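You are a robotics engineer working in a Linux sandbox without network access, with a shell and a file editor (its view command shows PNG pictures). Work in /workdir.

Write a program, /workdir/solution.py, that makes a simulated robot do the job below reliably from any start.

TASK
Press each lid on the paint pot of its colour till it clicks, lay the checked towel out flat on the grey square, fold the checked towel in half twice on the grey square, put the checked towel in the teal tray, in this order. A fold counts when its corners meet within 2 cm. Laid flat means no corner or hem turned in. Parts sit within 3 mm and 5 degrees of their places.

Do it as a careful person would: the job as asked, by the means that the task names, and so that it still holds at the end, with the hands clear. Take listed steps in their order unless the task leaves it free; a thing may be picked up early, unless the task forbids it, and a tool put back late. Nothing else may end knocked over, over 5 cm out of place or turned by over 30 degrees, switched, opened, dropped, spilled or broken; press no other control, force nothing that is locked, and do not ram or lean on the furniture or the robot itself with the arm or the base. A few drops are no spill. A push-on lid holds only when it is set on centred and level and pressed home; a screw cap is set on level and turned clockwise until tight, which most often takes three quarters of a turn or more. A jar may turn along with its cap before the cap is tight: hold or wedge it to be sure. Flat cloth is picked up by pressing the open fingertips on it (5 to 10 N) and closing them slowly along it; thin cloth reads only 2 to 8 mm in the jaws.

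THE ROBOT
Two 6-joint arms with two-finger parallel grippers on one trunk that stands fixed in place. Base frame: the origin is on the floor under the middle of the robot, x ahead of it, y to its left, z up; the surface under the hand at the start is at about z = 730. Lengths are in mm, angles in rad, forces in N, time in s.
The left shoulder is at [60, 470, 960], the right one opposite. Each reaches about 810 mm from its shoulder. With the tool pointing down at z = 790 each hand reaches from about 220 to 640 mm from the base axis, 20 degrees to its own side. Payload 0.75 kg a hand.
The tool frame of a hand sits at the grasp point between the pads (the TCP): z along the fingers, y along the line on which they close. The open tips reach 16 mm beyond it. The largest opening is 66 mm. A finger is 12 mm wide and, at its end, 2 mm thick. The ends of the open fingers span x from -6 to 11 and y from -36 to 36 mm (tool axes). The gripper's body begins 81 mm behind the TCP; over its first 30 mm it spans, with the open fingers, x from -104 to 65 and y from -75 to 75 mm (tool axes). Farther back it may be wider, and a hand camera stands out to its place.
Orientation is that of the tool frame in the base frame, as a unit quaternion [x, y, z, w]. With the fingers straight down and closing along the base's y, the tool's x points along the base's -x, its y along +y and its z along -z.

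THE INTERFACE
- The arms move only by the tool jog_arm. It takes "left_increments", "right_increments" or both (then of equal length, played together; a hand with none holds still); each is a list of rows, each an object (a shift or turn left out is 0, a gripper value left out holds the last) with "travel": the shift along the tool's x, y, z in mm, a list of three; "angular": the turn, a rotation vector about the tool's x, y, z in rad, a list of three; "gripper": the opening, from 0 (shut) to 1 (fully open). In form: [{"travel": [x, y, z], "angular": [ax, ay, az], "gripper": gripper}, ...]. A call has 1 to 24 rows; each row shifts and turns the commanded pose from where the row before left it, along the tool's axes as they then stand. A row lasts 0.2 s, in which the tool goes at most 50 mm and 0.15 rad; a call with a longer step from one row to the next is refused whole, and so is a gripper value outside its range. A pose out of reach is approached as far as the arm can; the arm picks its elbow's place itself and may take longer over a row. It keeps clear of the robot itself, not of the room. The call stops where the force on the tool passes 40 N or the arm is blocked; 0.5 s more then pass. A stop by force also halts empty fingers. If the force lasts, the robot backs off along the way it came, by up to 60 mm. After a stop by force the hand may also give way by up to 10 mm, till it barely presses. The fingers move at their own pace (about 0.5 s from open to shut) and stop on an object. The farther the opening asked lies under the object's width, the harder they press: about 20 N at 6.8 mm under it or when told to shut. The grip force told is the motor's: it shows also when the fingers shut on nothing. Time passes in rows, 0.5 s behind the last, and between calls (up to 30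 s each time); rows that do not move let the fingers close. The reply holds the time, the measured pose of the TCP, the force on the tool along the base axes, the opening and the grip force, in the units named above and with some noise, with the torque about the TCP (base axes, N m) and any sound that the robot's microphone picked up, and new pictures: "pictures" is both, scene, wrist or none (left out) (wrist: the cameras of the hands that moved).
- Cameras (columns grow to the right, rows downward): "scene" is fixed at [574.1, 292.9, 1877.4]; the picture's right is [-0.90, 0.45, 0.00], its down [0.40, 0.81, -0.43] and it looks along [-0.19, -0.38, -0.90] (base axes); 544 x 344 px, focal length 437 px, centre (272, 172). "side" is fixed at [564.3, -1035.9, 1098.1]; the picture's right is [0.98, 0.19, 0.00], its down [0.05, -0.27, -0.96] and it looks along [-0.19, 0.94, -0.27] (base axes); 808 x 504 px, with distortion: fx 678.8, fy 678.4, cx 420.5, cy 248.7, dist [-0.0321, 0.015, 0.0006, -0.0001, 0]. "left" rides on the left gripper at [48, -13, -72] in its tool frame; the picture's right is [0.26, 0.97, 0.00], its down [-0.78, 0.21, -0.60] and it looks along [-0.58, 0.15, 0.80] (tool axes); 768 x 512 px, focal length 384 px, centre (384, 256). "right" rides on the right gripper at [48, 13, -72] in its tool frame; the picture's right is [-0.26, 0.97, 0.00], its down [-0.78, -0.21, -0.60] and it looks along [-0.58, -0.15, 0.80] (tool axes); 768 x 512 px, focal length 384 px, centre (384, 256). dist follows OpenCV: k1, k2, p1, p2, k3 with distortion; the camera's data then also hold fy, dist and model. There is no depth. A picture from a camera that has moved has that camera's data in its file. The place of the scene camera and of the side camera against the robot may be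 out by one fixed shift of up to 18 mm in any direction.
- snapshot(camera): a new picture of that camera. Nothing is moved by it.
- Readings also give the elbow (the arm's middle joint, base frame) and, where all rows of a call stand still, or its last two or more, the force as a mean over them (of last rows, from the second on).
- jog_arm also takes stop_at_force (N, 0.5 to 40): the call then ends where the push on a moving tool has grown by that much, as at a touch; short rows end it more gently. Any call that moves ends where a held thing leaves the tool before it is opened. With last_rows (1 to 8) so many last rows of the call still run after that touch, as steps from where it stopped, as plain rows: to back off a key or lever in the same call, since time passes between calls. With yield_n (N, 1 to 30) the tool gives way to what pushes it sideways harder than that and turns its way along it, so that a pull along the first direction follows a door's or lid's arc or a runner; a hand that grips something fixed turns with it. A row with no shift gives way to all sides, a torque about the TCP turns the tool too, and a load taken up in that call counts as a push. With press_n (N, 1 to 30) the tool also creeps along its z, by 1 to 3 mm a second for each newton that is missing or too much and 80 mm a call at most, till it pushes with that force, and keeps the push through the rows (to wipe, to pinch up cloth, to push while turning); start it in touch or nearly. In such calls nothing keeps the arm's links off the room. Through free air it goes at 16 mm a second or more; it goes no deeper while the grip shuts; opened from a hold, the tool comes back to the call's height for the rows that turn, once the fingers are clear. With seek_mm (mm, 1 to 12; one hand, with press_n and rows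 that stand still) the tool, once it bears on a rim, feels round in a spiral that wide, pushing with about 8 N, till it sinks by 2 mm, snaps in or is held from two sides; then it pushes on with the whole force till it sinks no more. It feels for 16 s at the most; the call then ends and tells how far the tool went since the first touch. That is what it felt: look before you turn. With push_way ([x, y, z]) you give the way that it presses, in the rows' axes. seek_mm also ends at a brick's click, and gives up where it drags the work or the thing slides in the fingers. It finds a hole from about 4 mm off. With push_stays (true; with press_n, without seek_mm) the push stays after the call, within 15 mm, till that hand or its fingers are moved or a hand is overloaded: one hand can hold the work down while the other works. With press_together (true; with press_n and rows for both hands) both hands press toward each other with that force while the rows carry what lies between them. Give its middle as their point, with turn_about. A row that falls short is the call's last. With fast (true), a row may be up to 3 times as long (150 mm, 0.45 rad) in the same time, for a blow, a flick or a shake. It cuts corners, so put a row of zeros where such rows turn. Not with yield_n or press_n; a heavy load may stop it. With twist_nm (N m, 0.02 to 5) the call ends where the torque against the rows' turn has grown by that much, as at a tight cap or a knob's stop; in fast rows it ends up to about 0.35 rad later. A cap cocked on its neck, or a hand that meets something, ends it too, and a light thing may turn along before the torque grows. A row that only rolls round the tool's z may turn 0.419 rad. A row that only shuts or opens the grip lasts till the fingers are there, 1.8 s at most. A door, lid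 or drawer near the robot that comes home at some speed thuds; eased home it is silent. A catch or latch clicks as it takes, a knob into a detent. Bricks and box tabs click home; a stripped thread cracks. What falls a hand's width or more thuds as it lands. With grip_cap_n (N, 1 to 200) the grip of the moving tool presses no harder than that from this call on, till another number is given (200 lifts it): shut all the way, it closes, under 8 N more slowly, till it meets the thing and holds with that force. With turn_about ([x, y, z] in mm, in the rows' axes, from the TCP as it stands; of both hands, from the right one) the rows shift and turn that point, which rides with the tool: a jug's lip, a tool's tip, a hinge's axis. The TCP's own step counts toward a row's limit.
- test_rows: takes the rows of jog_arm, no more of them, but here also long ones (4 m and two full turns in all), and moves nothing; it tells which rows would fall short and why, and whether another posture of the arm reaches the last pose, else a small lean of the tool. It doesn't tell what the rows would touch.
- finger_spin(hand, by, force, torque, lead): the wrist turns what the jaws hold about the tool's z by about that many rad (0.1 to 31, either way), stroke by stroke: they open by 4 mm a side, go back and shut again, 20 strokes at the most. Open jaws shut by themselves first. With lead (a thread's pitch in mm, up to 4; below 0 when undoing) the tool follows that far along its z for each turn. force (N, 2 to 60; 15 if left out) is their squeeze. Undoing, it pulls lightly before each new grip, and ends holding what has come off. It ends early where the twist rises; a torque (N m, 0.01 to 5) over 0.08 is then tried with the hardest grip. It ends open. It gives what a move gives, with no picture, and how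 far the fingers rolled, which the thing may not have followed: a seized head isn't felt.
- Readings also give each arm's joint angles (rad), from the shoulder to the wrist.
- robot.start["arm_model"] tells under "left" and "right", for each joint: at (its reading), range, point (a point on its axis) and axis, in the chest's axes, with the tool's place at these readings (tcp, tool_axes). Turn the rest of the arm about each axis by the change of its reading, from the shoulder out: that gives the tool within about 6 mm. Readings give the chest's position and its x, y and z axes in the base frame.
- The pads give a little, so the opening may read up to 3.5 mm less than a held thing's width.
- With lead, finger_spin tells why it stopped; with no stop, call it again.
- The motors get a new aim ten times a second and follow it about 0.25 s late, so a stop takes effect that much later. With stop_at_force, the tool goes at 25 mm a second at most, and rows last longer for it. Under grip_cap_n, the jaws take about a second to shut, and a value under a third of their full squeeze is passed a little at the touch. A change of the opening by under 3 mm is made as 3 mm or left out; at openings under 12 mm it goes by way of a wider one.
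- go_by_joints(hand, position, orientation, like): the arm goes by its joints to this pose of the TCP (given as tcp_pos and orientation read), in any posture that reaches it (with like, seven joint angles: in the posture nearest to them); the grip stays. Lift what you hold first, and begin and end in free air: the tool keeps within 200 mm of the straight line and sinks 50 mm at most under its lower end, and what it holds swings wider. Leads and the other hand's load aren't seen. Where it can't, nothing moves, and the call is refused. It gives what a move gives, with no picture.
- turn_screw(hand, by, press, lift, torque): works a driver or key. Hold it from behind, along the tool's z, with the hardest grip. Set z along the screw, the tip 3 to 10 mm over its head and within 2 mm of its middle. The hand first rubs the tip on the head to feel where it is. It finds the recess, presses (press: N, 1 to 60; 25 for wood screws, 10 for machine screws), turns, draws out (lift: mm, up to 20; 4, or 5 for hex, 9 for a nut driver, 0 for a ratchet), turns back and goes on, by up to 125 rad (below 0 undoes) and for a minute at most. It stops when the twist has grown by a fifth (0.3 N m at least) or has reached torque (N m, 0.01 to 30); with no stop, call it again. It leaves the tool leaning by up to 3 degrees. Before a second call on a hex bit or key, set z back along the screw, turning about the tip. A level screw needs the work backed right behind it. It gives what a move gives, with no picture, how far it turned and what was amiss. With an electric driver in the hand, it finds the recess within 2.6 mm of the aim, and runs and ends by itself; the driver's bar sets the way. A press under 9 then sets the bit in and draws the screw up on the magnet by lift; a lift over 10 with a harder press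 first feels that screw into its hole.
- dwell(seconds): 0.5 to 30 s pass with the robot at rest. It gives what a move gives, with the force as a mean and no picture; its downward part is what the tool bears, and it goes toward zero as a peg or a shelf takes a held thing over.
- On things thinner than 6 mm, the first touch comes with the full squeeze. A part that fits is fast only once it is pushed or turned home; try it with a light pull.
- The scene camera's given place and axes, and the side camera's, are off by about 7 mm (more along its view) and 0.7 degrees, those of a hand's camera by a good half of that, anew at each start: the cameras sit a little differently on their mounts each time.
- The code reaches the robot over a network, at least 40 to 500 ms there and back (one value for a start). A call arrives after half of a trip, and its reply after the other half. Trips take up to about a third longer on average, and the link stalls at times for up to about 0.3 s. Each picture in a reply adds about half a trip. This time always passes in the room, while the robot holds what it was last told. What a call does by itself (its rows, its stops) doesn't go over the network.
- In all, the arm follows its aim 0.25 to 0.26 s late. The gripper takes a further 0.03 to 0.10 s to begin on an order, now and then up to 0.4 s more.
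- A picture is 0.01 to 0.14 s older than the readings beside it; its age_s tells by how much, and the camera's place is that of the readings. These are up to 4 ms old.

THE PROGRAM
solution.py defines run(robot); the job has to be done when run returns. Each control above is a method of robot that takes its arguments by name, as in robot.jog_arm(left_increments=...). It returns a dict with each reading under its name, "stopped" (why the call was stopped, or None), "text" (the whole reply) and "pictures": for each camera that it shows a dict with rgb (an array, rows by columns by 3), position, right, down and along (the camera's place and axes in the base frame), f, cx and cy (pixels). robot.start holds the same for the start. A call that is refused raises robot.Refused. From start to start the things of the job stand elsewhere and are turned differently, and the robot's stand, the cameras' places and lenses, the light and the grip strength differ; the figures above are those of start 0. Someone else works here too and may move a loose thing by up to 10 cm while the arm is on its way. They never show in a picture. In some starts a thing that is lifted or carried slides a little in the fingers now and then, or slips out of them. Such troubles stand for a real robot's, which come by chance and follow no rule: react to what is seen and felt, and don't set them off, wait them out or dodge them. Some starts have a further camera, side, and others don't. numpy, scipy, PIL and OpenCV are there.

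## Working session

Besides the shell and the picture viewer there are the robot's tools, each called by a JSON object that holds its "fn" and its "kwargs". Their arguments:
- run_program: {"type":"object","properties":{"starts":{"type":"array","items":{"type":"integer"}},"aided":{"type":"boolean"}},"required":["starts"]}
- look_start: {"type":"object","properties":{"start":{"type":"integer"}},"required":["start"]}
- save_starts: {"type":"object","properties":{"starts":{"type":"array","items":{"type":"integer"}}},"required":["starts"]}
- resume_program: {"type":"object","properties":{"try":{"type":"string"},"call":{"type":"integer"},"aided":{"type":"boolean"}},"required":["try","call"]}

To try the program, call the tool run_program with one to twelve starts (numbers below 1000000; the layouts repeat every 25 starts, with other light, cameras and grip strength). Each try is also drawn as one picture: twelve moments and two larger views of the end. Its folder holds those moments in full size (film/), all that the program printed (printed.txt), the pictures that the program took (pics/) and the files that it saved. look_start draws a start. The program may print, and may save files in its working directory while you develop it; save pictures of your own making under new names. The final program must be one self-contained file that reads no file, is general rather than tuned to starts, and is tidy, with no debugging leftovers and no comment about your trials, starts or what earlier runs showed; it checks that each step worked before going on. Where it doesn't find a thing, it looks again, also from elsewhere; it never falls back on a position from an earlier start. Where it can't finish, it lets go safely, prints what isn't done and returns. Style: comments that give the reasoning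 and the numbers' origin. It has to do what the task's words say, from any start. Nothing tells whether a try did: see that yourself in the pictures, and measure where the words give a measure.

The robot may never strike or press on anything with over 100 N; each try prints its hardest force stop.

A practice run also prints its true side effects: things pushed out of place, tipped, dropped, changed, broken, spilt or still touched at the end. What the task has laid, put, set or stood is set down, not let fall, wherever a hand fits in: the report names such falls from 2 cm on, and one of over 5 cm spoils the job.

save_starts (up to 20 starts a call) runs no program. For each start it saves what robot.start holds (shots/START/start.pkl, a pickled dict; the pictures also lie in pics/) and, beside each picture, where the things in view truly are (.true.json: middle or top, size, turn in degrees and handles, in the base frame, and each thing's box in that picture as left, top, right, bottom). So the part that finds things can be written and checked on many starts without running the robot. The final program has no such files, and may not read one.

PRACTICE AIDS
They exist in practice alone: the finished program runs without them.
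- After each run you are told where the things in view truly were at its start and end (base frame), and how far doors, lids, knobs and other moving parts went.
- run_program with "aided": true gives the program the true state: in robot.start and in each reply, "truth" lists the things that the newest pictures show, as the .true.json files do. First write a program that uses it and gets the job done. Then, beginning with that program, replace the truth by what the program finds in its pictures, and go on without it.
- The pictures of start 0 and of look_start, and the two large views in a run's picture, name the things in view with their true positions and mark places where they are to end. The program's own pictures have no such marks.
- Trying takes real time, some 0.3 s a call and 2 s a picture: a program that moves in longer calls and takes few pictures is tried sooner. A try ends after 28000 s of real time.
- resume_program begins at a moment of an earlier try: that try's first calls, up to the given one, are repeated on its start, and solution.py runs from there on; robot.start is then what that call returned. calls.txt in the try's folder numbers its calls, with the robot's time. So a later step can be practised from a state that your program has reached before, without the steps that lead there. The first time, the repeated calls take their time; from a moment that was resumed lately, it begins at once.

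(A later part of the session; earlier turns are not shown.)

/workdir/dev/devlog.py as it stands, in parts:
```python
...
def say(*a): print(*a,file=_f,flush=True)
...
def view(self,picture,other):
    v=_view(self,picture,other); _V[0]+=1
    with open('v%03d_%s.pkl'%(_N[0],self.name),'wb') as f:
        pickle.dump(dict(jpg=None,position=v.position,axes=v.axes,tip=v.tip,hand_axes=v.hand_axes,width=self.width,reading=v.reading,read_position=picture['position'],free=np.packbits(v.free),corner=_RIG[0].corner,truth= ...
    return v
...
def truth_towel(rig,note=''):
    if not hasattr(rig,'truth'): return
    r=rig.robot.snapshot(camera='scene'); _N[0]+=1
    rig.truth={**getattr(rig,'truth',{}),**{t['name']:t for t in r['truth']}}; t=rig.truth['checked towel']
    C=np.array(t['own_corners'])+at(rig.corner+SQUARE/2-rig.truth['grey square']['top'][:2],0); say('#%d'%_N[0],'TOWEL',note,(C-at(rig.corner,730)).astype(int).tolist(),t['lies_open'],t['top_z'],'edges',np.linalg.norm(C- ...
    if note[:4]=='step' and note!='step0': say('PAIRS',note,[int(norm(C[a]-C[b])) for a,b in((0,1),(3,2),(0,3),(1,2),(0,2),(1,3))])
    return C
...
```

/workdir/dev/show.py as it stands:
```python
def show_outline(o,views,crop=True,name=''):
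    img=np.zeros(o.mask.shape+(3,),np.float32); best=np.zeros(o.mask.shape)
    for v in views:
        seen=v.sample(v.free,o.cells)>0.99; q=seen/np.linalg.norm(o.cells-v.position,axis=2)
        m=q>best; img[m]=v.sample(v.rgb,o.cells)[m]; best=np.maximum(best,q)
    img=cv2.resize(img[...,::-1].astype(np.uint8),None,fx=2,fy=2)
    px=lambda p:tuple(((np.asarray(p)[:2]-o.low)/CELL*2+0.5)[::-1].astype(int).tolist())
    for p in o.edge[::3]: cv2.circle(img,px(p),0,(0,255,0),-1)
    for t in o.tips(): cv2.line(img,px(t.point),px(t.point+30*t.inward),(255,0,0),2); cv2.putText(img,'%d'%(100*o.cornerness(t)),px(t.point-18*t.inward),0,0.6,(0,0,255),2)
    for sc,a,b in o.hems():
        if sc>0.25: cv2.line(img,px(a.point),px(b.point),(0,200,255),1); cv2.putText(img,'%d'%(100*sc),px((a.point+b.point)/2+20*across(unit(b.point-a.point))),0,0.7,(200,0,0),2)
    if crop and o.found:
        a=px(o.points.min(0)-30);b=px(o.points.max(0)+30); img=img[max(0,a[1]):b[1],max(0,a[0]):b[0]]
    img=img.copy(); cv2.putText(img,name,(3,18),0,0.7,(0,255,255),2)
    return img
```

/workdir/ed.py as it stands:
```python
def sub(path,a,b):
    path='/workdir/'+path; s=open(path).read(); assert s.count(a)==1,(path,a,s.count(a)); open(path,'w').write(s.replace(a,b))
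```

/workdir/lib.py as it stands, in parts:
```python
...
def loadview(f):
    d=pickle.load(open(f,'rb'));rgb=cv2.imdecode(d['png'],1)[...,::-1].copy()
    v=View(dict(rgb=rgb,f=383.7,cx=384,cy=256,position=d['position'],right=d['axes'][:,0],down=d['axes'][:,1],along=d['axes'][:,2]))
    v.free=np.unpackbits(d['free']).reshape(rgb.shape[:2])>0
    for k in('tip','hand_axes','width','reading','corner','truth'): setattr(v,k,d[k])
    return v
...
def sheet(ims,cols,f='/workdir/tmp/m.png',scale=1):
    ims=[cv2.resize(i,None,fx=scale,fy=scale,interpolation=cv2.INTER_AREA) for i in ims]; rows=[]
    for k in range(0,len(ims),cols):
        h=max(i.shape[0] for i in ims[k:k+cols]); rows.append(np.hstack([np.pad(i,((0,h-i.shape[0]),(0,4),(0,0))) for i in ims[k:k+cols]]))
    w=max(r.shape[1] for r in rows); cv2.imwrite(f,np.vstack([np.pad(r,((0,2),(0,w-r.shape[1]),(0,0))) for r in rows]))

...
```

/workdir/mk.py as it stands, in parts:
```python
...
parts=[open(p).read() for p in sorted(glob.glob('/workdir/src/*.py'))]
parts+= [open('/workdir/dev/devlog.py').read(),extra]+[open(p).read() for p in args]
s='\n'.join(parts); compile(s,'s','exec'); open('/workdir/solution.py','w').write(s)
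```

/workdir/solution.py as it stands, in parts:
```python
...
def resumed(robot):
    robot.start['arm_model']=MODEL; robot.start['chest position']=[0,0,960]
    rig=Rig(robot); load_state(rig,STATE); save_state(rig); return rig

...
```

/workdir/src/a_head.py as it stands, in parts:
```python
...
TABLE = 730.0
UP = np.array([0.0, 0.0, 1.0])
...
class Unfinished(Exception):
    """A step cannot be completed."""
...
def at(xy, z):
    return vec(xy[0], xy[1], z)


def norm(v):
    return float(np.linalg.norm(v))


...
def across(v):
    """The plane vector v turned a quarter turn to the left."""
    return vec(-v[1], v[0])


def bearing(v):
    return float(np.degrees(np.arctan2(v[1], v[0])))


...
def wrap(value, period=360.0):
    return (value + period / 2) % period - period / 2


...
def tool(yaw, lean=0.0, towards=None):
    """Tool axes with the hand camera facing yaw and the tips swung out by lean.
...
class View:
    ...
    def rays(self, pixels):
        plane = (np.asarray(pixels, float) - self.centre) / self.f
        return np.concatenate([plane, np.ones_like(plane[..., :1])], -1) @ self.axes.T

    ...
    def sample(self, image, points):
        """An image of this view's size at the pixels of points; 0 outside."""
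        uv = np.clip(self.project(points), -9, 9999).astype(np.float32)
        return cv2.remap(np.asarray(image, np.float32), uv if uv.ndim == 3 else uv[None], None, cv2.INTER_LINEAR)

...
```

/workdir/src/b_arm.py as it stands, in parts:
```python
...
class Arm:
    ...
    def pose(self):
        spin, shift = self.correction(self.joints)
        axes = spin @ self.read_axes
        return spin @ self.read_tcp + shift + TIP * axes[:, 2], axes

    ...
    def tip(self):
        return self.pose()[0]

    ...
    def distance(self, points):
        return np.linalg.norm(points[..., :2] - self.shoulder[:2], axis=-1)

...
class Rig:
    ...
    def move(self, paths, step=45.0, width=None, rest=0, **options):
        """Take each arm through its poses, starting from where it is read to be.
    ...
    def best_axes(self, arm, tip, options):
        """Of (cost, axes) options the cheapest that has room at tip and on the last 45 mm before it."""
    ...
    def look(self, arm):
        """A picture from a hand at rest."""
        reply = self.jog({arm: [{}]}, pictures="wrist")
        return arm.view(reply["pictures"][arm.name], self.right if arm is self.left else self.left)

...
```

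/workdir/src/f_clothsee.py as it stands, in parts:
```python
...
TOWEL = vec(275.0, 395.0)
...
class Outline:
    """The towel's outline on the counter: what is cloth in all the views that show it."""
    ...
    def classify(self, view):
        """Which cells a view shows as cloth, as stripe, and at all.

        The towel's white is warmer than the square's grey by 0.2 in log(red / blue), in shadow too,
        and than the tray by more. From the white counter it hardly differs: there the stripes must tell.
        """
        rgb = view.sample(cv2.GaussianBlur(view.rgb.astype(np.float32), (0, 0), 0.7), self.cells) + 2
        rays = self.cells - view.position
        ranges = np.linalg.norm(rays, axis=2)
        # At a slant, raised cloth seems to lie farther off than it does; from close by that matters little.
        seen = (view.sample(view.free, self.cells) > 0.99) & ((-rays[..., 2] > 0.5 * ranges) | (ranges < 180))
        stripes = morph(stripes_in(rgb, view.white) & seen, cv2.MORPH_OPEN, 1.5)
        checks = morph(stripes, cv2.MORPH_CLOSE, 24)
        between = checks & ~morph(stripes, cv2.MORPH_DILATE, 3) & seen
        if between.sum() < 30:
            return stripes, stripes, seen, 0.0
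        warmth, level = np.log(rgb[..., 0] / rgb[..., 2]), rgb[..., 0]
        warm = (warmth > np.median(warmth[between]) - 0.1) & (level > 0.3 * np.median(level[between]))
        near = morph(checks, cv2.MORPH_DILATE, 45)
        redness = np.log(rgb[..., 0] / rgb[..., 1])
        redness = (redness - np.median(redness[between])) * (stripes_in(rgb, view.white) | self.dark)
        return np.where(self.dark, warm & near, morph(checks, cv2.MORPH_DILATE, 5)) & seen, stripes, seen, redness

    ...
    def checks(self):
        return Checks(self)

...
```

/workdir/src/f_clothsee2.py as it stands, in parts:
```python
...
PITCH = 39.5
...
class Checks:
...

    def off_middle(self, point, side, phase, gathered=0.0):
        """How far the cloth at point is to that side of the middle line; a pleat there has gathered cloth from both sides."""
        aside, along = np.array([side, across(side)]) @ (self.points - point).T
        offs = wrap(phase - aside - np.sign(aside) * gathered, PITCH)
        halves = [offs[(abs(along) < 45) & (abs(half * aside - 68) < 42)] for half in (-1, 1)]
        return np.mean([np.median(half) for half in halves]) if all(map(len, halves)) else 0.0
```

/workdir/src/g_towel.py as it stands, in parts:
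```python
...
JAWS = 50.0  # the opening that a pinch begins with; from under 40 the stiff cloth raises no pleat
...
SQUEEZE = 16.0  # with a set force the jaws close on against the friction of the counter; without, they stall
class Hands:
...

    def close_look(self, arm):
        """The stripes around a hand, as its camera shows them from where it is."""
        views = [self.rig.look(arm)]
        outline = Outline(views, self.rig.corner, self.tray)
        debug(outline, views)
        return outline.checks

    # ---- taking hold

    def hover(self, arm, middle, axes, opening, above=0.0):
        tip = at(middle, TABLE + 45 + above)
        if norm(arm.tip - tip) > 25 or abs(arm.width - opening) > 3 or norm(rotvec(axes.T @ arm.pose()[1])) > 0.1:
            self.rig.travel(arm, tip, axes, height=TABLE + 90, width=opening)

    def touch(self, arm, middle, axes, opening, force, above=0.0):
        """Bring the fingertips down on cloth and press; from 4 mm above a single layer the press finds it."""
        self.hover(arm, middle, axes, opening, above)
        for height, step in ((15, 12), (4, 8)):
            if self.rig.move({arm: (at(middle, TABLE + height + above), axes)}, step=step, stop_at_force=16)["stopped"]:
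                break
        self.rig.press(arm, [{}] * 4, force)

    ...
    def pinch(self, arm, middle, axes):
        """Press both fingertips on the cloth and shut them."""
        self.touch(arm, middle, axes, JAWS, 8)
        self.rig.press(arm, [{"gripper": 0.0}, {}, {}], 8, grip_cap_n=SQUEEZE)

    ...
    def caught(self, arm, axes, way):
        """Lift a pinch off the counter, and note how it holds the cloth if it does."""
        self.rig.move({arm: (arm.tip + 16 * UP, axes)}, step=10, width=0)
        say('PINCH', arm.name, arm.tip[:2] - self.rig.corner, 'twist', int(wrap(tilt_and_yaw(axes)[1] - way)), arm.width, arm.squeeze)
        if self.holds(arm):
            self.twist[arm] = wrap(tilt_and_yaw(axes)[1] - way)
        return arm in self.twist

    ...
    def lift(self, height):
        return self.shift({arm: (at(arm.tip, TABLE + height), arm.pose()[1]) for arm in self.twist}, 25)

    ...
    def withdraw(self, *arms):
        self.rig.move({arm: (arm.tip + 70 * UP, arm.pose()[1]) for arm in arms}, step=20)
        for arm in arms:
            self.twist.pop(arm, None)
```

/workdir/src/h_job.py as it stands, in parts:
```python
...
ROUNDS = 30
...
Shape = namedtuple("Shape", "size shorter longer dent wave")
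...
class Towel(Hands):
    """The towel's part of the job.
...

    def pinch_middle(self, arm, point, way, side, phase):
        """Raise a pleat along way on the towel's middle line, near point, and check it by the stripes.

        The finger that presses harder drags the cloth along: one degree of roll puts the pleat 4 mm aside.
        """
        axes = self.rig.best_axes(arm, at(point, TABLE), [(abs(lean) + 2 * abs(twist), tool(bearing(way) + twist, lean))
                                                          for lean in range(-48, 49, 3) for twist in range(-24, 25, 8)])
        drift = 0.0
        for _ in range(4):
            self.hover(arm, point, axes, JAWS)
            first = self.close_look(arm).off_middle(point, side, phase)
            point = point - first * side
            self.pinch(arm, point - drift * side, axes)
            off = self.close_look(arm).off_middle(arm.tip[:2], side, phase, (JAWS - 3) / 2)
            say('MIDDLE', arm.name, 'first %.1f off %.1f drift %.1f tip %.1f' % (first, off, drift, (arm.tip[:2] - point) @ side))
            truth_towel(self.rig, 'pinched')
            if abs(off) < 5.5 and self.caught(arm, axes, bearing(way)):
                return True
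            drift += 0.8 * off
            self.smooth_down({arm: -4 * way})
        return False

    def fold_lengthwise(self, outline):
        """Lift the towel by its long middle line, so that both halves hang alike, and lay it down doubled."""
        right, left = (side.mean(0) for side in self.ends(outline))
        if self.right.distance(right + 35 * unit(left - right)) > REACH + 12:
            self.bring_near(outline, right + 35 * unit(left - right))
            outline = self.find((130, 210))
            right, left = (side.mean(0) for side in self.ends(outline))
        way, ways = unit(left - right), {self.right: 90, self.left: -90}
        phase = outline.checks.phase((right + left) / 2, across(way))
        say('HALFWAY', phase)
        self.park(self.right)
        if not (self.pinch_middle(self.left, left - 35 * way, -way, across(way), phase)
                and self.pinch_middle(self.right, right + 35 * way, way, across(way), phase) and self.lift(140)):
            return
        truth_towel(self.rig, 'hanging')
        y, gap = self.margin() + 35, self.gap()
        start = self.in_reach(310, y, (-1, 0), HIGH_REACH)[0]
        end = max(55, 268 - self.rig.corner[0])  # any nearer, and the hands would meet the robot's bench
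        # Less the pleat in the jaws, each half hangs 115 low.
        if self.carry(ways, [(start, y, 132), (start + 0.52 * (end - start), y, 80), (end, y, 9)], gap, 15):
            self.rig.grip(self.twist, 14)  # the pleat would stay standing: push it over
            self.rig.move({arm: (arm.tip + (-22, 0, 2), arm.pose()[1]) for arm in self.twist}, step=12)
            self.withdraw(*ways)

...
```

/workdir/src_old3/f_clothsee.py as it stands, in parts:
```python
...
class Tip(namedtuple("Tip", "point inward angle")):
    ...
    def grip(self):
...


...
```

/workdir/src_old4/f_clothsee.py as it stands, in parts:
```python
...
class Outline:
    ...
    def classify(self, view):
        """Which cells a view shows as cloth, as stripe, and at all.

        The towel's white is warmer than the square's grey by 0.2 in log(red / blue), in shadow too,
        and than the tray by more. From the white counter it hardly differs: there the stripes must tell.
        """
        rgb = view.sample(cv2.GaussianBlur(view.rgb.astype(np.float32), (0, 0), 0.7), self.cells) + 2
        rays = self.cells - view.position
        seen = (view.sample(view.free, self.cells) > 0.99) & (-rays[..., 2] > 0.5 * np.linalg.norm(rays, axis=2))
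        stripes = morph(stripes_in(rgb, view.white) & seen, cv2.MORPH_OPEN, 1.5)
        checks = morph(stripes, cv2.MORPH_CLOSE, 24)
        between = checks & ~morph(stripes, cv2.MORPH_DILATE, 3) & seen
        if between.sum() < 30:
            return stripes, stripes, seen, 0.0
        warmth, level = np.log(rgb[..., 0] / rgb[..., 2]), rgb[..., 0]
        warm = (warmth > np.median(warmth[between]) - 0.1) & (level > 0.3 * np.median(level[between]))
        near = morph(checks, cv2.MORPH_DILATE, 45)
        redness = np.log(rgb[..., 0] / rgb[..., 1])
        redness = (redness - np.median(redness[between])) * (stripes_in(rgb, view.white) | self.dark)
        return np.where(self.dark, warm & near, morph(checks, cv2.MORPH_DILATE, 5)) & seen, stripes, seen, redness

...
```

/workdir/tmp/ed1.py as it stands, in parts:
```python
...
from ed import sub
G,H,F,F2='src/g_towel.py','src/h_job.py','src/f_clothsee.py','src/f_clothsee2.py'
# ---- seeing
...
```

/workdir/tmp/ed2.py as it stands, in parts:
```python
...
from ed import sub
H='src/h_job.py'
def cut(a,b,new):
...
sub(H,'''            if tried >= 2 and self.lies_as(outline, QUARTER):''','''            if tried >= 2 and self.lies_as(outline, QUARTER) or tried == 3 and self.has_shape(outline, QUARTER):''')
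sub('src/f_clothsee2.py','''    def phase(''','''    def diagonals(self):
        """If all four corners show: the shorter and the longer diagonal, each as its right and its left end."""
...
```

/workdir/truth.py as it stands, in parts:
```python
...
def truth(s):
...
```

```bash
cd /workdir; grep -vE "travel|/look|touch " runs/077_start103/log.txt | cut -c1-200
```

```text
STATE 0 {'corner': [223.27, 18.7], 'scene': [246.0, 0.0], 'left': [0.0223, -0.00148, 0.00477, -0.08154, 0.01552, -0.01569, -0.00229, -0.00185, 0.0003, -1.85539, 0.84284, 7.69685, -1.96512, -1.69573, -
TRAY [ 390. -176.] 90.0
OUTLINE 8 107064 [([286, 436], 0), ([29, 20], 1), ([294, 37], 2), ([12, 418], 4)]
OUTLINE 10 64091 [([9, 414], 1)]
TIP [  9.1 414.5] Corner -87 hem shift [0. 0.]
#14 pinch/touch/press l t=266/34 [272.1 403.6 730.5] roll 0.3 lean 0 F [-6  3 21] w 50.6 1.8 
#15 take/pinch/press l t=269/45 [273.1 403.2 730.7] roll 0.5 lean 1 F [-2  0 10] w 2.3 18.1 
#16 run/take/caught l t=270/48 [272.8 403.1 746.1] roll 0.3 lean 0 F [ 1 -1 -4] w 2.3 17.7 
PINCH left [ 49.5 384.4] twist 0 2.3 17.7
OUTLINE 18 63884 [([26, 21], 1)]
TIP [26.1 21.7] Corner 92 hem shift [0. 0.]
#22 pinch/touch/press r t=280/85 [286.3  75.7 733.5] roll -0.3 lean 15 F [-3 -6  9] w 50.0 0.7 
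#23 take/pinch/press r t=284/99 [285.2  80.7 733.8] roll -0.8 lean 16 F [-2 -2 11] w 2.3 17.1 
#24 run/take/caught r t=284/103 [283.1  74.2 739.6] roll 0.6 lean 13 F [ 0 -2 -2] w 2.3 17.2 
PINCH right [59.8 55.5] twist 0 2.3 17.2
#25 lay_by_hem/lift/shift l t=286/110 [270.8 404.5 848.1] roll -0.2 lean 0 F [ 0  0 -2] w 2.3 17.4 
#25 lay_by_hem/lift/shift r t=286/110 [284.7  75.3 847.5] roll 0.5 lean 12 F [ 0  0 -2] w 2.3 17.4 
#26 lay_by_hem/carry/shift r t=289/119 [ 362.    88.9 1027.4] roll -14.6 lean 33 F [ 0  1 -2] w 2.3 17.0 
#26 lay_by_hem/carry/shift l t=289/119 [ 363.3  383.  1026.1] roll -0.6 lean 1 F [-3  1 -2] w 2.3 17.9 
#27 run/lay_by_hem/stretch l t=289/123 [ 363.2  388.6 1024.9] roll -0.8 lean 1 F [ 4 -2  0] w 2.3 17.2 
#27 run/lay_by_hem/stretch r t=289/123 [ 361.8   83.7 1028.9] roll -14.7 lean 33 F [4 8 2] w 2.3 17.0 
#28 run/lay_by_hem/stretch l t=290/126 [ 363.5  393.4 1027.2] roll -0.4 lean 0 F [4 0 0] w 2.3 17.9 
#28 run/lay_by_hem/stretch r t=290/126 [ 362.2   78.  1029.9] roll -14.7 lean 33 F [5 8 2] w 2.3 16.8 
#29 run/lay_by_hem/stretch l t=291/130 [ 363.5  400.7 1027.5] roll -0.4 lean 0 F [ 4 -1  1] w 2.3 18.1 
#29 run/lay_by_hem/stretch r t=291/130 [ 361.9   73.  1030.2] roll -14.7 lean 33 F [4 8 3] w 2.3 17.6 
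#30 run/lay_by_hem/stretch l t=292/133 [ 363.   406.7 1027.4] roll -0.5 lean 1 F [ 4 -1  1] w 2.3 18.1 
#30 run/lay_by_hem/stretch r t=292/133 [ 362.5   67.5 1029.9] roll -14.6 lean 33 F [4 8 1] w 2.3 17.2 
#31 run/lay_by_hem/stretch l t=293/136 [ 362.3  409.  1027. ] roll -0.6 lean 1 F [ 4 -4  1] w 2.3 17.7 
#31 run/lay_by_hem/stretch r t=293/136 [ 359.6   63.1 1029.7] roll -14.6 lean 33 F [ 5 10  1] w 2.3 16.7 
TAUT 346 [ 9.7  7.9  9.6  9.2 14.2]
#32 TOWEL hem [[129, 17, 276], [140, 32, 82], [152, 416, 75], [122, 411, 281]] 0.08 1043.0 edges [194.9 383.3 208.2 393.1]
LAY True 292.73 -27.27000000000001 25.407815535491796 back E farther 0
#33 lay_over_edge/carry/shift r t=296/147 [516.4  43.2 972.9] roll -25.0 lean 40 F [-5 -4  0] w 2.3 17.4 
#33 lay_over_edge/carry/shift l t=296/147 [517.  387.5 969.3] roll -0.5 lean 1 F [-6 -1 -3] w 2.3 18.0 
#34 lay_over_edge/carry/shift r t=297/153 [441.4  42.4 935.2] roll -14.0 lean 24 F [-6 -6 -1] w 2.3 17.3 
#34 lay_over_edge/carry/shift l t=297/153 [440.9 384.2 939.1] roll 0.4 lean 0 F [ 4 -1  0] w 2.3 17.5 
#35 lay_over_edge/carry/shift r t=301/164 [200.   44.4 766.1] roll 23.0 lean 23 F [-2 -2  0] w 2.3 17.1 
#35 lay_over_edge/carry/shift l t=301/164 [199.7 386.2 766.9] roll -24.0 lean 24 F [ 1 -2  2] w 2.3 17.9 
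#36 lay_over_edge/let_go/grip l t=302/167 [198.5 386.7 766.5] roll -24.1 lean 24 F [0 0 1] w 24.5 0.0 
#36 lay_over_edge/let_go/grip r t=302/167 [199.4  42.9 765. ] roll 23.3 lean 24 F [-3 -4  0] w 24.3 0.1 
#37 lay_over_edge/let_go/withdraw l t=303/170 [199.1 387.2 832.5] roll -24.5 lean 24 F [-1  0 -3] w 24.5 0.1 
#37 lay_over_edge/let_go/withdraw r t=303/170 [199.8  43.3 834.9] roll 23.2 lean 23 F [ 0  0 -3] w 24.3 0.1 
#38 TOWEL laid [[-23, 8, -68], [180, 12, 1], [184, 403, 1], [-15, 393, -68]] 0.77 740.0 edges [215.4 390.  211.8 384.1]
OUTLINE 41 60032 [([189, 406], 0), ([186, 10], 2), ([7, 398], 10)]
#45 slide/touch/press l t=318/190 [394.  252.2 731. ] roll -0.5 lean 1 F [-5  4 15] w 66.1 0.0 
#46 drag/slide/press l t=320/198 [498.9 272.4 731. ] roll -0.1 lean 0 F [-6  0  7] w 66.1 0.1 
#47 drag/slide/withdraw l t=322/201 [500.5 275.1 796.6] roll 0.3 lean 0 F [ 0  0 -2] w 66.1 0.0 
#48 TOWEL step0 [[12, 31, 4], [279, 31, 1], [286, 424, 1], [11, 409, 7]] 0.98 740.0 edges [266.  392.1 274.5 377. ]
TRAY [ 390. -176.] 90.0
OUTLINE 56 107088 [([288, 427], 0), ([9, 410], 0), ([15, 25], 0), ([287, 31], 3)]
SHAPE [275. 395.] off [-11.   -1.7  -3.3   2.5] dent 8.5 wave 6.9 area 0.99 [11.2 28. ] [293. 427.]
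HALFWAY -4.9
OUTLINE 58 24457 []
#61 pinch/touch/press l t=343/231 [374.4 404.2 730.4] roll 0.3 lean 0 F [-5  1 20] w 48.6 1.8 
#62 pinch_middle/pinch/press l t=347/244 [375.4 403.2 730.2] roll 0.5 lean 1 F [-3  2 12] w 2.3 17.0 
OUTLINE 63 4389 []
MIDDLE left first -2.6 off -0.4 drift 0.0 tip -1.3
#64 TOWEL pinched [[12, 31, 3], [283, 35, 1], [266, 430, 1], [37, 420, 10]] 0.95 748.0 edges [270.  394.4 228.4 388.9]
#65 fold_lengthwise/pinch_middle/caught l t=349/254 [375.1 403.3 743.5] roll -0.0 lean 0 F [-1  0 -3] w 2.3 17.6 
PINCH left [151.8 384.6] twist 0 2.3 17.6
OUTLINE 67 13794 []
#70 pinch/touch/press r t=358/283 [374.4  89.  735.4] roll -0.4 lean 28 F [-4 -6  9] w 47.9 0.6 
#71 pinch_middle/pinch/press r t=361/295 [375.4  91.6 735.1] roll -0.6 lean 28 F [-1 -2 10] w 3.1 14.2 
OUTLINE 72 2569 []
MIDDLE right first -1.9 off 0.0 drift 0.0 tip -1.3
#73 TOWEL pinched [[58, 18, 1], [224, 36, 1], [269, 422, 1], [37, 410, 11]] 0.81 765.0 edges [167.  387.5 231.5 391.7]
#74 fold_lengthwise/pinch_middle/caught r t=364/305 [373.   87.6 741.2] roll 0.4 lean 26 F [ 2  3 -2] w 3.1 17.4 
PINCH right [149.7  68.9] twist 0 3.1 17.4
#75 fold_lengthwise/lift/shift l t=366/311 [374.2 403.3 865.8] roll -0.3 lean 0 F [-1  0 -3] w 2.3 17.1 
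#75 fold_lengthwise/lift/shift r t=366/311 [370.7  87.6 867.5] roll 0.2 lean 26 F [ 0  0 -2] w 3.1 17.9 
#76 TOWEL hanging [[138, 20, 36], [158, 29, 43], [152, 417, 17], [136, 410, 16]] 0.14 883.0 edges [ 23.  387.9  17.5 389.5]
#77 fold_lengthwise/carry/shift r t=369/323 [532.4  74.1 859. ] roll -25.9 lean 42 F [-6 -6  2] w 3.1 17.5 
#77 fold_lengthwise/carry/shift l t=369/323 [532.1 389.5 857.9] roll -0.5 lean 1 F [-5  1  1] w 2.3 17.5 
#78 fold_lengthwise/carry/shift r t=371/333 [403.2  76.6 812.3] roll -9.9 lean 19 F [-4 -6  0] w 3.1 17.2 
#78 fold_lengthwise/carry/shift l t=371/333 [401.4 391.5 812.7] roll 0.2 lean 0 F [ 4 -1  0] w 2.3 17.3 
#79 fold_lengthwise/carry/shift r t=374/343 [279.9  77.2 743.2] roll -0.9 lean 12 F [2 5 0] w 3.1 17.3 
#79 fold_lengthwise/carry/shift l t=374/343 [280.9 393.6 741.2] roll 0.6 lean 1 F [1 0 2] w 2.3 17.4 
#80 fold/fold_lengthwise/grip l t=375/346 [278.8 393.6 739.5] roll 0.3 lean 0 F [2 0 2] w 14.2 0.0 
#80 fold/fold_lengthwise/grip r t=375/346 [279.   76.9 742.2] roll -0.9 lean 12 F [1 2 0] w 14.0 0.0 
#81 run/fold/fold_lengthwise l t=376/350 [258.3 393.1 741.9] roll 0.3 lean 0 F [ 3 -1 -3] w 14.2 0.0 
#81 run/fold/fold_lengthwise r t=376/350 [257.5  76.1 740.6] roll -0.7 lean 12 F [ 3  7 -2] w 14.0 0.1 
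#82 fold/fold_lengthwise/withdraw r t=377/354 [257.1  75.5 811.4] roll -0.6 lean 12 F [ 0  1 -2] w 14.0 0.0 
#82 fold/fold_lengthwise/withdraw l t=377/354 [258.  392.1 811.5] roll 0.7 lean 1 F [ 0  0 -2] w 14.2 0.0 
#83 TOWEL step1 [[103, -8, 4], [98, 1, 7], [178, 385, 14], [175, 379, 8]] 0.45 824.0 edges [ 11.6 391.3   9.  393.7]
PAIRS step1 [11, 9, 393, 391, 400, 384]
OUTLINE 88 53561 [([185, 390], 2), ([107, -5], 4), ([7, 3], 6), ([52, 408], 8)]
SHAPE [137.5 395. ] off [  1.  -12.   13.9   1.5] dent 12.1 wave 6.6 area 0.99 [-6.8 -9.5] [185.  408.8]
#89 TOWEL step3 [[106, -6, 7], [100, 0, 9], [178, 385, 14], [175, 379, 8]] 0.5 756.0 edges [  9.4 391.9   9.  391.1]
PAIRS step3 [9, 9, 391, 391, 397, 385]
```

```bash
cd /workdir; python3 - <<'E'
import sys; sys.path.insert(0,'/workdir')
from lib import *
d='runs/077_start103/'
ims=[loadview(d+f).rgb[...,::-1] for f in('v058_left.pkl','v063_left.pkl','v067_right.pkl','v072_right.pkl')]
ims=[cv2.resize(i,None,fx=0.62,fy=0.62) for i in ims]
ims=ims[:3]+[ims[3]]+[cv2.resize(cv2.imread(d+'o%03d.png'%n),None,fx=0.6,fy=0.6) for n in(56,88)]+[cv2.imread(d+'o%03d.png'%n) for n in(58,63,67,72)]
sheet(ims,3)
E
ls runs/077_start103/pics | tail -12
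```

```text
252_scene.json
252_scene.png
255_scene.json
255_scene.png
262_scene.json
262_scene.png
265_left.json
265_left.png
267_left.json
267_left.png
268_scene.json
268_scene.png
```

View /workdir/tmp/m.png

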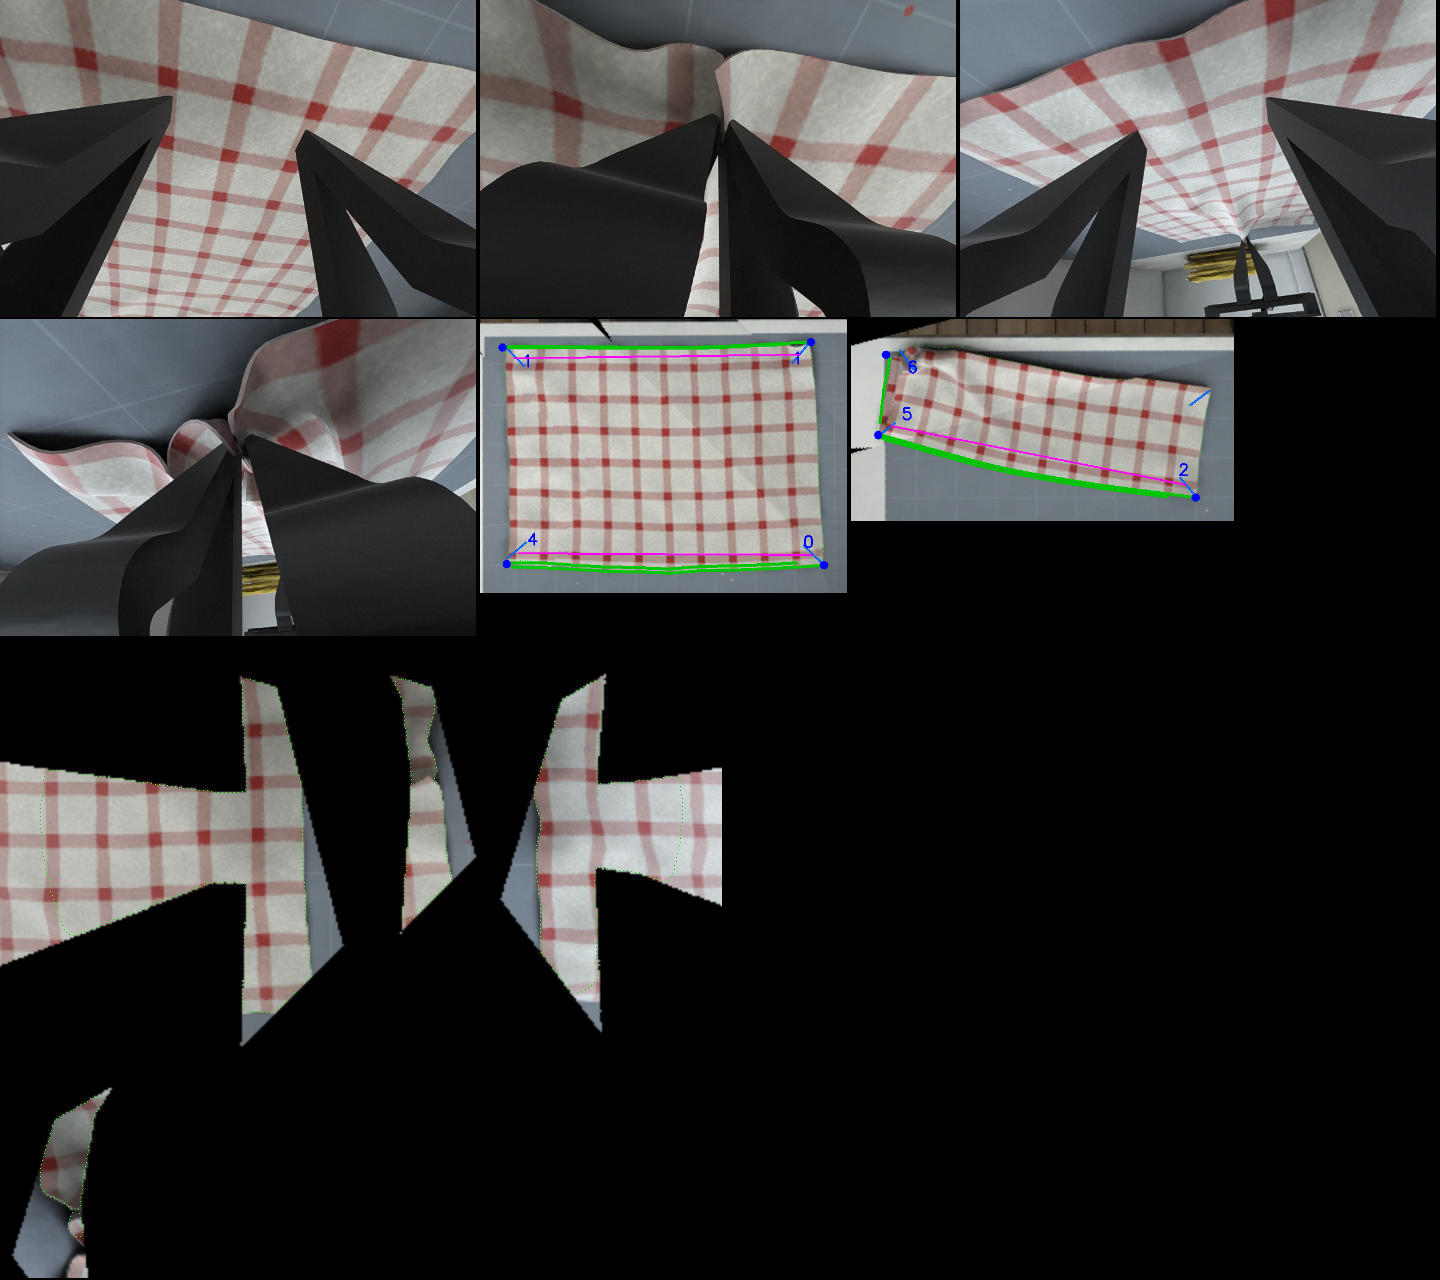

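```bash
cd /workdir; cat > tmp/ed3.py <<'E'
import sys; sys.path.insert(0,'/workdir')
from ed import sub
H='src/h_job.py'; G='src/g_towel.py'; F='src/f_clothsee.py'; F2='src/f_clothsee2.py'
def cut(f,a,b,new):
    s=open('/workdir/'+f).read(); i=s.index(a); j=s.index(b,i); open('/workdir/'+f,'w').write(s[:i]+new+s[j:])
cut(H,'    def pinch_middle','    def fold_lengthwise','''    def along(self, arm, point, way):
        """Axes for a pleat along way, as nearly as the arm's reach allows."""
        return self.rig.best_axes(arm, at(point, TABLE), [(abs(lean) + 2 * abs(twist), tool(bearing(way) + twist, lean))
                                                          for lean in range(-48, 49, 3) for twist in range(-24, 25, 8)])

    def raise_middle(self, arm, point, way, side, phase):
        """Raise a pleat along way on the towel's middle line near point, aiming by the stripes; gives the hand's axes."""
        axes = self.along(arm, point, way)
        self.hover(arm, point, axes, JAWS)
        off = Outline([self.rig.look(arm)], self.rig.corner, self.tray).checks.off_middle(point, side, phase)
        self.pinch(arm, point - off * side, axes)
        say('MIDDLE', arm.name, 'first %.1f tip %.1f' % (off, (arm.tip[:2] - point) @ side + off))
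        truth_towel(self.rig, 'pinched')
        return axes

''')
cut(H,'''        if not (self.pinch_middle(self.left''','''        truth_towel(self.rig, 'hanging')''','''        right, left, side = right + 35 * way, left - 35 * way, across(way)
        # A leaning hand gathers up to 30 mm more from one side than from the other, an upright one under 10.
        helped = self.right.distance(right) > 580
        if helped:
            self.raise_middle(self.left, right, -way, side, phase)
            right = self.left.tip[:2]
            self.rig.grip([self.left], 20)
            self.withdraw(self.left)
            truth_towel(self.rig, 'standing')
        if not self.caught(self.left, self.raise_middle(self.left, left, -way, side, phase), bearing(-way)):
            return
        if helped:
            axes = self.along(self.right, right, way)
            self.touch(self.right, right, axes, 34, 5)
            debug_view(self, self.right)
            self.rig.move({self.right: (self.right.tip + 4 * UP, axes)})
            self.rig.grip([self.right], 0, grip_cap_n=SQUEEZE)
            truth_towel(self.rig, 'grabbed')
        else:
            axes = self.raise_middle(self.right, right, way, side, phase)
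        if not (self.caught(self.right, axes, bearing(way)) and self.lift(140)):
            return
''')
sub(H,'''            self.rig.move({arm: (arm.tip + (-22, 0, 2), arm.pose()[1]) for arm in self.twist}, step=12)
''','''            self.rig.move({arm: [(arm.tip + (-22, 0, rise), arm.pose()[1]) for rise in (2, 16)] for arm in ways}, step=12)
            self.rig.grip(ways, 44)
''')
cut(G,'    def close_look','    # ---- taking hold','')
cut(F2,'    def off_middle','        aside, along','''    def off_middle(self, point, side, phase):
        """How far the flat towel at point is to that side of its middle line, if that is within half a pitch."""
''')
cut(F2,'        aside, along','if all(map(len, halves)) else 0.0','''        aside, along = np.array([side, across(side)]) @ (self.points - point).T
        offs = wrap(phase - aside, PITCH)[(abs(along) < 45) & (abs(aside) < 100)]
        return np.median(offs) ''')
sub(F2,'if all(map(len, halves)) else 0.0','if len(offs) else 0.0')
sub(F,'''        ranges = np.linalg.norm(rays, axis=2)
        # At a slant, raised cloth seems to lie farther off than it does; from close by that matters little.
        seen = (view.sample(view.free, self.cells) > 0.99) & ((-rays[..., 2] > 0.5 * ranges) | (ranges < 180))
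''','''        seen = (view.sample(view.free, self.cells) > 0.99) & (-rays[..., 2] > 0.5 * np.linalg.norm(rays, axis=2))
''')
open('/workdir/dev/devlog.py','a').write("def debug_view(tw,arm): tw.rig.look(arm)\n")
E
python3 tmp/ed3.py; tail -8 src/f_clothsee2.py
cat > dev/e45.py <<'E'
def run(robot):
    rig=resumed(robot); tw=Towel(rig)
    rig.truth={t['name']:t for t in robot.snapshot(camera='scene')['truth']}
    tw.moved=True
    global ROUNDS; ROUNDS=6
    def spread(o): raise Unfinished('stop')
    tw.spread=spread; fd=tw.find; tw.find=lambda where=(150,230): fd(where)
    try: tw.run(); print('done')
    except Unfinished as e: print(e)
    truth_towel(rig,'step3')
HALF,QUARTER,STORED=Shape(TOWEL/(2,1),20,25,28,25),Shape(TOWEL/2,20,25,28,25),Shape(TOWEL/2,60,60,60,60)
E
python3 mk.py dev/e45.py --from 075_start103
```

```text
            votes += (behind - ahead) * (max(ahead, behind) < 32)
        return np.sign(votes) * np.ptp(AT_LONG_HEM) / 2

    def off_middle(self, point, side, phase):
        """How far the flat towel at point is to that side of its middle line, if that is within half a pitch."""
        aside, along = np.array([side, across(side)]) @ (self.points - point).T
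        offs = wrap(phase - aside, PITCH)[(abs(along) < 45) & (abs(aside) < 100)]
        return np.median(offs) if len(offs) else 0.0
```

{"fn": "resume_program", "kwargs": {"try": "075_start103", "call": 138, "aided": true}}

```text
start 103: the program ran to its end; ended at 474 s after 144 calls; force stops 0; side effects: none; picture: runs/078_start103/film.png
truly, at the start (base frame, mm): four-pot paint set middle [448.0, -371.0, 750.0], turned -88.0 degrees; blue paint lid middle [410.0, -449.0, 735.0], turned -44.0 degrees; yellow paint lid middle [282.0, -402.0, 735.0], turned 35.0 degrees; purple paint lid middle [263.0, -271.0, 735.0], turned -177.0 degrees; orange paint lid middle [469.0, -273.0, 735.0], turned -80.0 degrees; checked towel middle [346.0, -118.0, 747.0], its own corners [[270.0, 24.0, 749.0], [266.0, -66.0, 731.0], [480.0, -183.0, 731.0], [465.0, -134.0, 733.0]], 24% lying open; grey square top [480.0, 295.0, 730.0], turned -90.0 degrees; towel tray top [622.0, -160.0, 734.0], turned -90.0 degrees; teal tray middle [622.0, -160.0, 742.0], turned -90.0 degrees
truly, at the end (base frame, mm): four-pot paint set middle [448.0, -371.0, 750.0], turned -88.0 degrees; blue paint lid middle [410.0, -449.0, 735.0], turned -44.0 degrees; yellow paint lid middle [282.0, -402.0, 735.0], turned 35.0 degrees; purple paint lid middle [263.0, -271.0, 735.0], turned -177.0 degrees; orange paint lid middle [469.0, -273.0, 735.0], turned -80.0 degrees; checked towel middle [625.0, -134.0, 740.0], its own corners [[679.0, -221.0, 735.0], [677.0, -243.0, 735.0], [680.0, -241.0, 737.0], [679.0, -229.0, 745.0]], 26% lying open; grey square top [480.0, 295.0, 730.0], turned -90.0 degrees; towel tray top [622.0, -160.0, 734.0], turned -90.0 degrees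; yellow t-shirt middle [447.0, 699.0, 782.0], its own corners (two of the hem, then the upper outer ends) [[544.0, 730.0, 779.0], [541.0, 666.0, 785.0], [475.0, 644.0, 780.0], [468.0, 755.0, 780.0]], the middle of its top edge [546.0, 700.0, 777.0], 27% lying open; folded yellow t-shirt middle [465.0, 693.0, 760.0], turned -89.0 degrees; folded yellow t-shirt middle [460.0, 697.0, 740.0], turned -91.0 degrees; teal tray middle [622.0, -160.0, 742.0], turned -90.0 degrees
done
```

```bash
cd /workdir; grep -vE "travel|/look|touch |STATE|/shift|withdraw" runs/078_start103/log.txt | cut -c1-180
```

```text
TRAY [ 390. -176.] 90.0
OUTLINE 6 107311 [([286, 436], 0), ([28, 19], 1), ([294, 38], 3), ([12, 418], 3)]
SHAPE [275. 395.] off [  0.8 -10.5   2.3  -3.3] dent 5.9 wave 7.7 area 0.99 [14.6 22. ] [296. 436.]
HALFWAY -4.9
#11 pinch/touch/press l t=260/31 [384.3  80.7 731.5] roll 0.2 lean 1 F [-4  5 12] w 50.0 0.0 
#12 raise_middle/pinch/press l t=263/42 [386.1  78.1 731.5] roll 0.3 lean 1 F [-4  4 10] w 2.3 17.3 
MIDDLE left first -4.3 tip -3.5
#13 TOWEL pinched [[47, 12, 5], [275, 29, 1], [285, 424, 1], [9, 402, 1]] 0.93 752.0 edges [227.7 394.1 275.9 390.9]
#14 run/fold_lengthwise/grip l t=264/47 [386.6  78.  731.5] roll 0.5 lean 2 F [-1  2 11] w 20.0 0.0 
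#16 TOWEL standing [[38, 15, 5], [284, 33, 1], [285, 424, 1], [9, 402, 1]] 0.95 748.0 edges [245.7 390.  275.9 387.1]
#21 pinch/touch/press l t=274/62 [373.7 410.8 730.4] roll 0.6 lean 1 F [-1  2 18] w 49.7 0.1 
#22 raise_middle/pinch/press l t=278/71 [372.2 410.3 730.5] roll 0.0 lean 0 F [-4  0 10] w 2.5 17.7 
MIDDLE left first -4.3 tip 0.8
#23 TOWEL pinched [[34, 18, 5], [288, 36, 1], [263, 431, 1], [30, 410, 1]] 0.91 748.0 edges [253.7 394.8 232.9 391. ]
#24 run/fold_lengthwise/caught l t=279/77 [371.6 410.2 743.8] roll 0.0 lean 0 F [ 2  0 -3] w 2.5 17.3 
PINCH left [148.3 391.5] twist 0 2.5 17.3
#28 fold_lengthwise/touch/press r t=286/109 [386.2  80.4 735.1] roll -0.1 lean 27 F [-4 -5  8] w 34.0 0.4 
#30 run/fold_lengthwise r t=288/121 [386.6  80.3 736.2] roll -0.3 lean 27 F [-4 -6  0] w 34.0 0.0 
#31 run/fold_lengthwise/grip r t=290/132 [387.4  83.  739.6] roll -0.7 lean 27 F [0 1 2] w 2.2 17.0 
#32 TOWEL grabbed [[45, 16, 4], [282, 37, 1], [261, 431, 1], [29, 410, 1]] 0.88 762.0 edges [237.  393.6 232.  393.3]
#33 run/fold_lengthwise/caught r t=291/136 [388.6  81.8 752.7] roll 0.1 lean 27 F [ 4  5 -3] w 2.2 16.7 
PINCH right [165.3  63.1] twist 0 2.2 16.7
#35 TOWEL hanging [[162, 23, 7], [167, 31, 12], [156, 424, 24], [131, 413, 21]] 0.13 887.0 edges [ 10.7 392.3  27.5 390.5]
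#39 run/fold_lengthwise/grip l t=302/176 [279.8 407.1 738.8] roll 0.3 lean 0 F [1 0 2] w 13.7 0.1 
#39 run/fold_lengthwise/grip r t=302/176 [281.2  78.7 745.5] roll -0.8 lean 12 F [1 0 1] w 14.0 0.2 
#40 run/fold_lengthwise r t=304/181 [258.2  77.7 755.7] roll -0.6 lean 12 F [ 3  4 -2] w 14.0 0.0 
#40 run/fold_lengthwise l t=304/181 [259.3 406.2 754.9] roll 0.9 lean 1 F [ 3 -1 -3] w 13.7 0.0 
#41 run/fold_lengthwise/grip r t=305/182 [257.6  76.6 755.6] roll -0.6 lean 12 F [ 1  2 -2] w 44.1 0.0 
#41 run/fold_lengthwise/grip l t=305/182 [258.7 405.3 755.3] roll 0.8 lean 1 F [ 2 -1 -4] w 43.6 0.1 
#43 TOWEL step1 [[172, 18, 4], [174, 25, 3], [173, 419, 10], [169, 411, 6]] 0.5 747.0 edges [  7.3 393.1   9.8 392. ]
PAIRS step1 [7, 9, 392, 393, 400, 385]
OUTLINE 48 52830 [([180, 423], 1), ([180, 20], 3), ([48, 16], 6), ([48, 419], 8)]
SHAPE [137.5 395. ] off [ 2.5 -9.1  8.1 -6.1] dent 8.1 wave 7.5 area 0.97 [46.3 19. ] [185. 425.]
#52 pinch_edge/touch/press l t=324/204 [342.7 422.2 731. ] roll -5.2 lean 5 F [-12   6  29] w 53.3 1.5 
#53 fold_across/pinch_edge/press l t=327/213 [349.9 397.9 730.5] roll -5.0 lean 5 F [-3  3 13] w 4.7 28.0 
#54 fold_across/pinch_edge/press l t=328/218 [350.  397.8 730.5] roll -5.0 lean 5 F [-1  3 11] w 5.0 17.5 
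#55 fold_across/pinch_edge/caught l t=329/222 [346.5 396.8 742.5] roll -4.7 lean 5 F [-1  0 -3] w 5.0 18.1 
PINCH left [123.3 378.1] twist 90 5.0 18.1
#60 fold_across/let_go/grip l t=338/257 [347.4  83.9 749.3] roll -0.2 lean 0 F [-5  4  1] w 30.1 0.0 
#62 TOWEL hooked [[172, 18, 2], [175, 24, 1], [175, 25, 9], [172, 41, 19]] 0.25 751.0 edges [ 6.8  8.1 19.1 28.6]
#66 unhook/touch/press l t=345/271 [347.9 115.8 732.8] roll -6.7 lean 7 F [-3  5 12] w 0.0 5.2 
#67 fold_across/unhook/press l t=346/281 [354.3  83.5 737.2] roll -7.0 lean 7 F [-4  6 13] w 65.9 0.9 
#69 TOWEL step2 [[179, 19, 2], [181, 26, 1], [181, 27, 8], [180, 42, 14]] 0.25 751.0 edges [ 7.3  7.1 16.2 26. ]
PAIRS step2 [7, 16, 25, 7, 10, 20]
OUTLINE 73 28230 [([186, 223], 1), ([57, 21], 9), ([181, 21], 9), ([55, 217], 8)]
SHAPE [137.5 197.5] off [3.7 3.5 3.  0.4] dent 8.4 wave 4.9 area 1.04 [50. 19.] [195.5 223. ]
#77 slide/touch/press l t=362/310 [345.  138.8 733.5] roll 0.7 lean 1 F [-3  4 13] w 65.5 0.0 
#78 put_away/slide/press l t=365/322 [328.   50.3 734. ] roll 1.2 lean 1 F [-2  7  7] w 65.5 0.2 
TRAY [ 390. -176.] 90.0
#84 pinch_edge/touch/press r t=378/341 [369.6 -27.  733.4] roll 7.4 lean 7 F [-3 -5 17] w 58.7 2.0 
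#85 put_away/pinch_edge/press r t=381/353 [373.6   3.8 734.3] roll 8.2 lean 8 F [-2 -4 15] w 5.2 21.7 
#86 put_away/pinch_edge/press r t=382/357 [373.7   3.7 734.3] roll 8.2 lean 8 F [ 1  0 12] w 5.4 17.3 
#87 put_away/pinch_edge/caught r t=383/361 [372.5   1.1 745.2] roll 6.1 lean 6 F [-1 -2  0] w 5.0 15.4 
PINCH right [149.3 -17.6] twist -90 5.0 15.4
#88 pinch_edge/let_go/grip r t=384/364 [373.3   1.  746.1] roll 6.2 lean 6 F [-1 -2  0] w 30.1 0.1 
#93 unhook/touch/press r t=392/376 [368.7   6.  735.9] roll -6.0 lean 21 F [-4 -6  9] w 0.0 21.2 
#94 pinch_edge/unhook/press r t=393/383 [367.5 -18.  738.8] roll -5.0 lean 21 F [ 3  7 10] w 66.1 0.4 
#96 TOWEL step3 [[169, -44, 8], [175, -42, 7], [174, -41, 9], [170, -33, 16]] 0.26 751.0 edges [ 6.4  2.4 11.4 13.6]
PAIRS step3 [6, 11, 13, 2, 5, 13]
OUTLINE 101 28527 [([181, -36], 4), ([167, 154], 6), ([44, -61], 8), ([32, 139], 9)]
SHAPE [137.5 197.5] off [10.   3.7 -2.2  4.6] dent 6.2 wave 6.7 area 1.05 [ 30.5 -61.9] [180.7 151. ]
#105 slide/touch/press l t=413/409 [329.8  59.8 733.7] roll 0.6 lean 1 F [-4  6  9] w 65.5 0.2 
#106 put_away/slide/press l t=414/416 [327.6  31.7 734. ] roll 1.1 lean 2 F [-2  6  6] w 65.5 0.0 
TRAY [ 390. -176.] 90.0
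#112 pinch_edge/touch/press r t=427/434 [373.  -34.7 733.5] roll 7.3 lean 7 F [-3 -4 17] w 62.5 2.0 
#113 put_away/pinch_edge/press r t=430/444 [375.9  -6.  732.2] roll 7.7 lean 8 F [-2 -4 10] w 14.6 13.0 
#114 put_away/pinch_edge/press r t=431/450 [376.1  -5.1 732.2] roll 7.9 lean 8 F [-2 -5 10] w 14.2 15.2 
#115 put_away/pinch_edge/caught r t=433/456 [372.5  -7.2 739.1] roll 6.2 lean 6 F [ 0  0 -2] w 12.4 14.8 
PINCH right [149.2 -25.9] twist -90 12.4 14.8
#116 TOWEL pinched3 [[164, -34, 14], [169, -34, 22], [172, -28, 36], [166, -31, 38]] 0.24 772.0 edges [ 9.4 15.5  7.  24.3]
#122 put_away/let_go/grip r t=445/507 [ 652.3 -208.1  746.2] roll 2.5 lean 39 F [-1 -1  2] w 44.5 0.1 
#124 TOWEL released [[449, -236, 9], [444, -256, 7], [448, -255, 16], [446, -245, 27]] 0.26 763.0 edges [20.7  9.9 15.  20.3]
#129 unhook/touch/press r t=459/532 [ 653.8 -193.9  737.8] roll 5.8 lean 29 F [-7 -4  8] w 0.0 12.7 
#130 put_away/unhook/press r t=461/542 [ 655.8 -211.9  739.9] roll 4.8 lean 29 F [ 8  7 10] w 56.3 0.9 
TRAY [ 390. -176.] 90.0
#134 TOWEL step3 [[449, -236, 5], [447, -258, 5], [450, -256, 7], [449, -244, 15]] 0.26 759.0 edges [22.1  4.1 14.5 12.8]
PAIRS step3 [22, 14, 12, 4, 20, 17]
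OUTLINE 138 27834 [([475, -43], 2), ([333, -236], 9), ([452, -256], 9), ([342, -45], 10)]
SHAPE [137.5 197.5] off [  1.  -10.2   8.9  10.7] dent 13.5 wave 6.2 area 1.02 [ 329.  -258.4] [476.  -42.5]
#139 TOWEL step3 [[449, -236, 5], [447, -258, 5], [450, -256, 7], [449, -244, 15]] 0.26 759.0 edges [22.1  4.1 14.5 12.8]
PAIRS step3 [22, 14, 12, 4, 20, 17]
```

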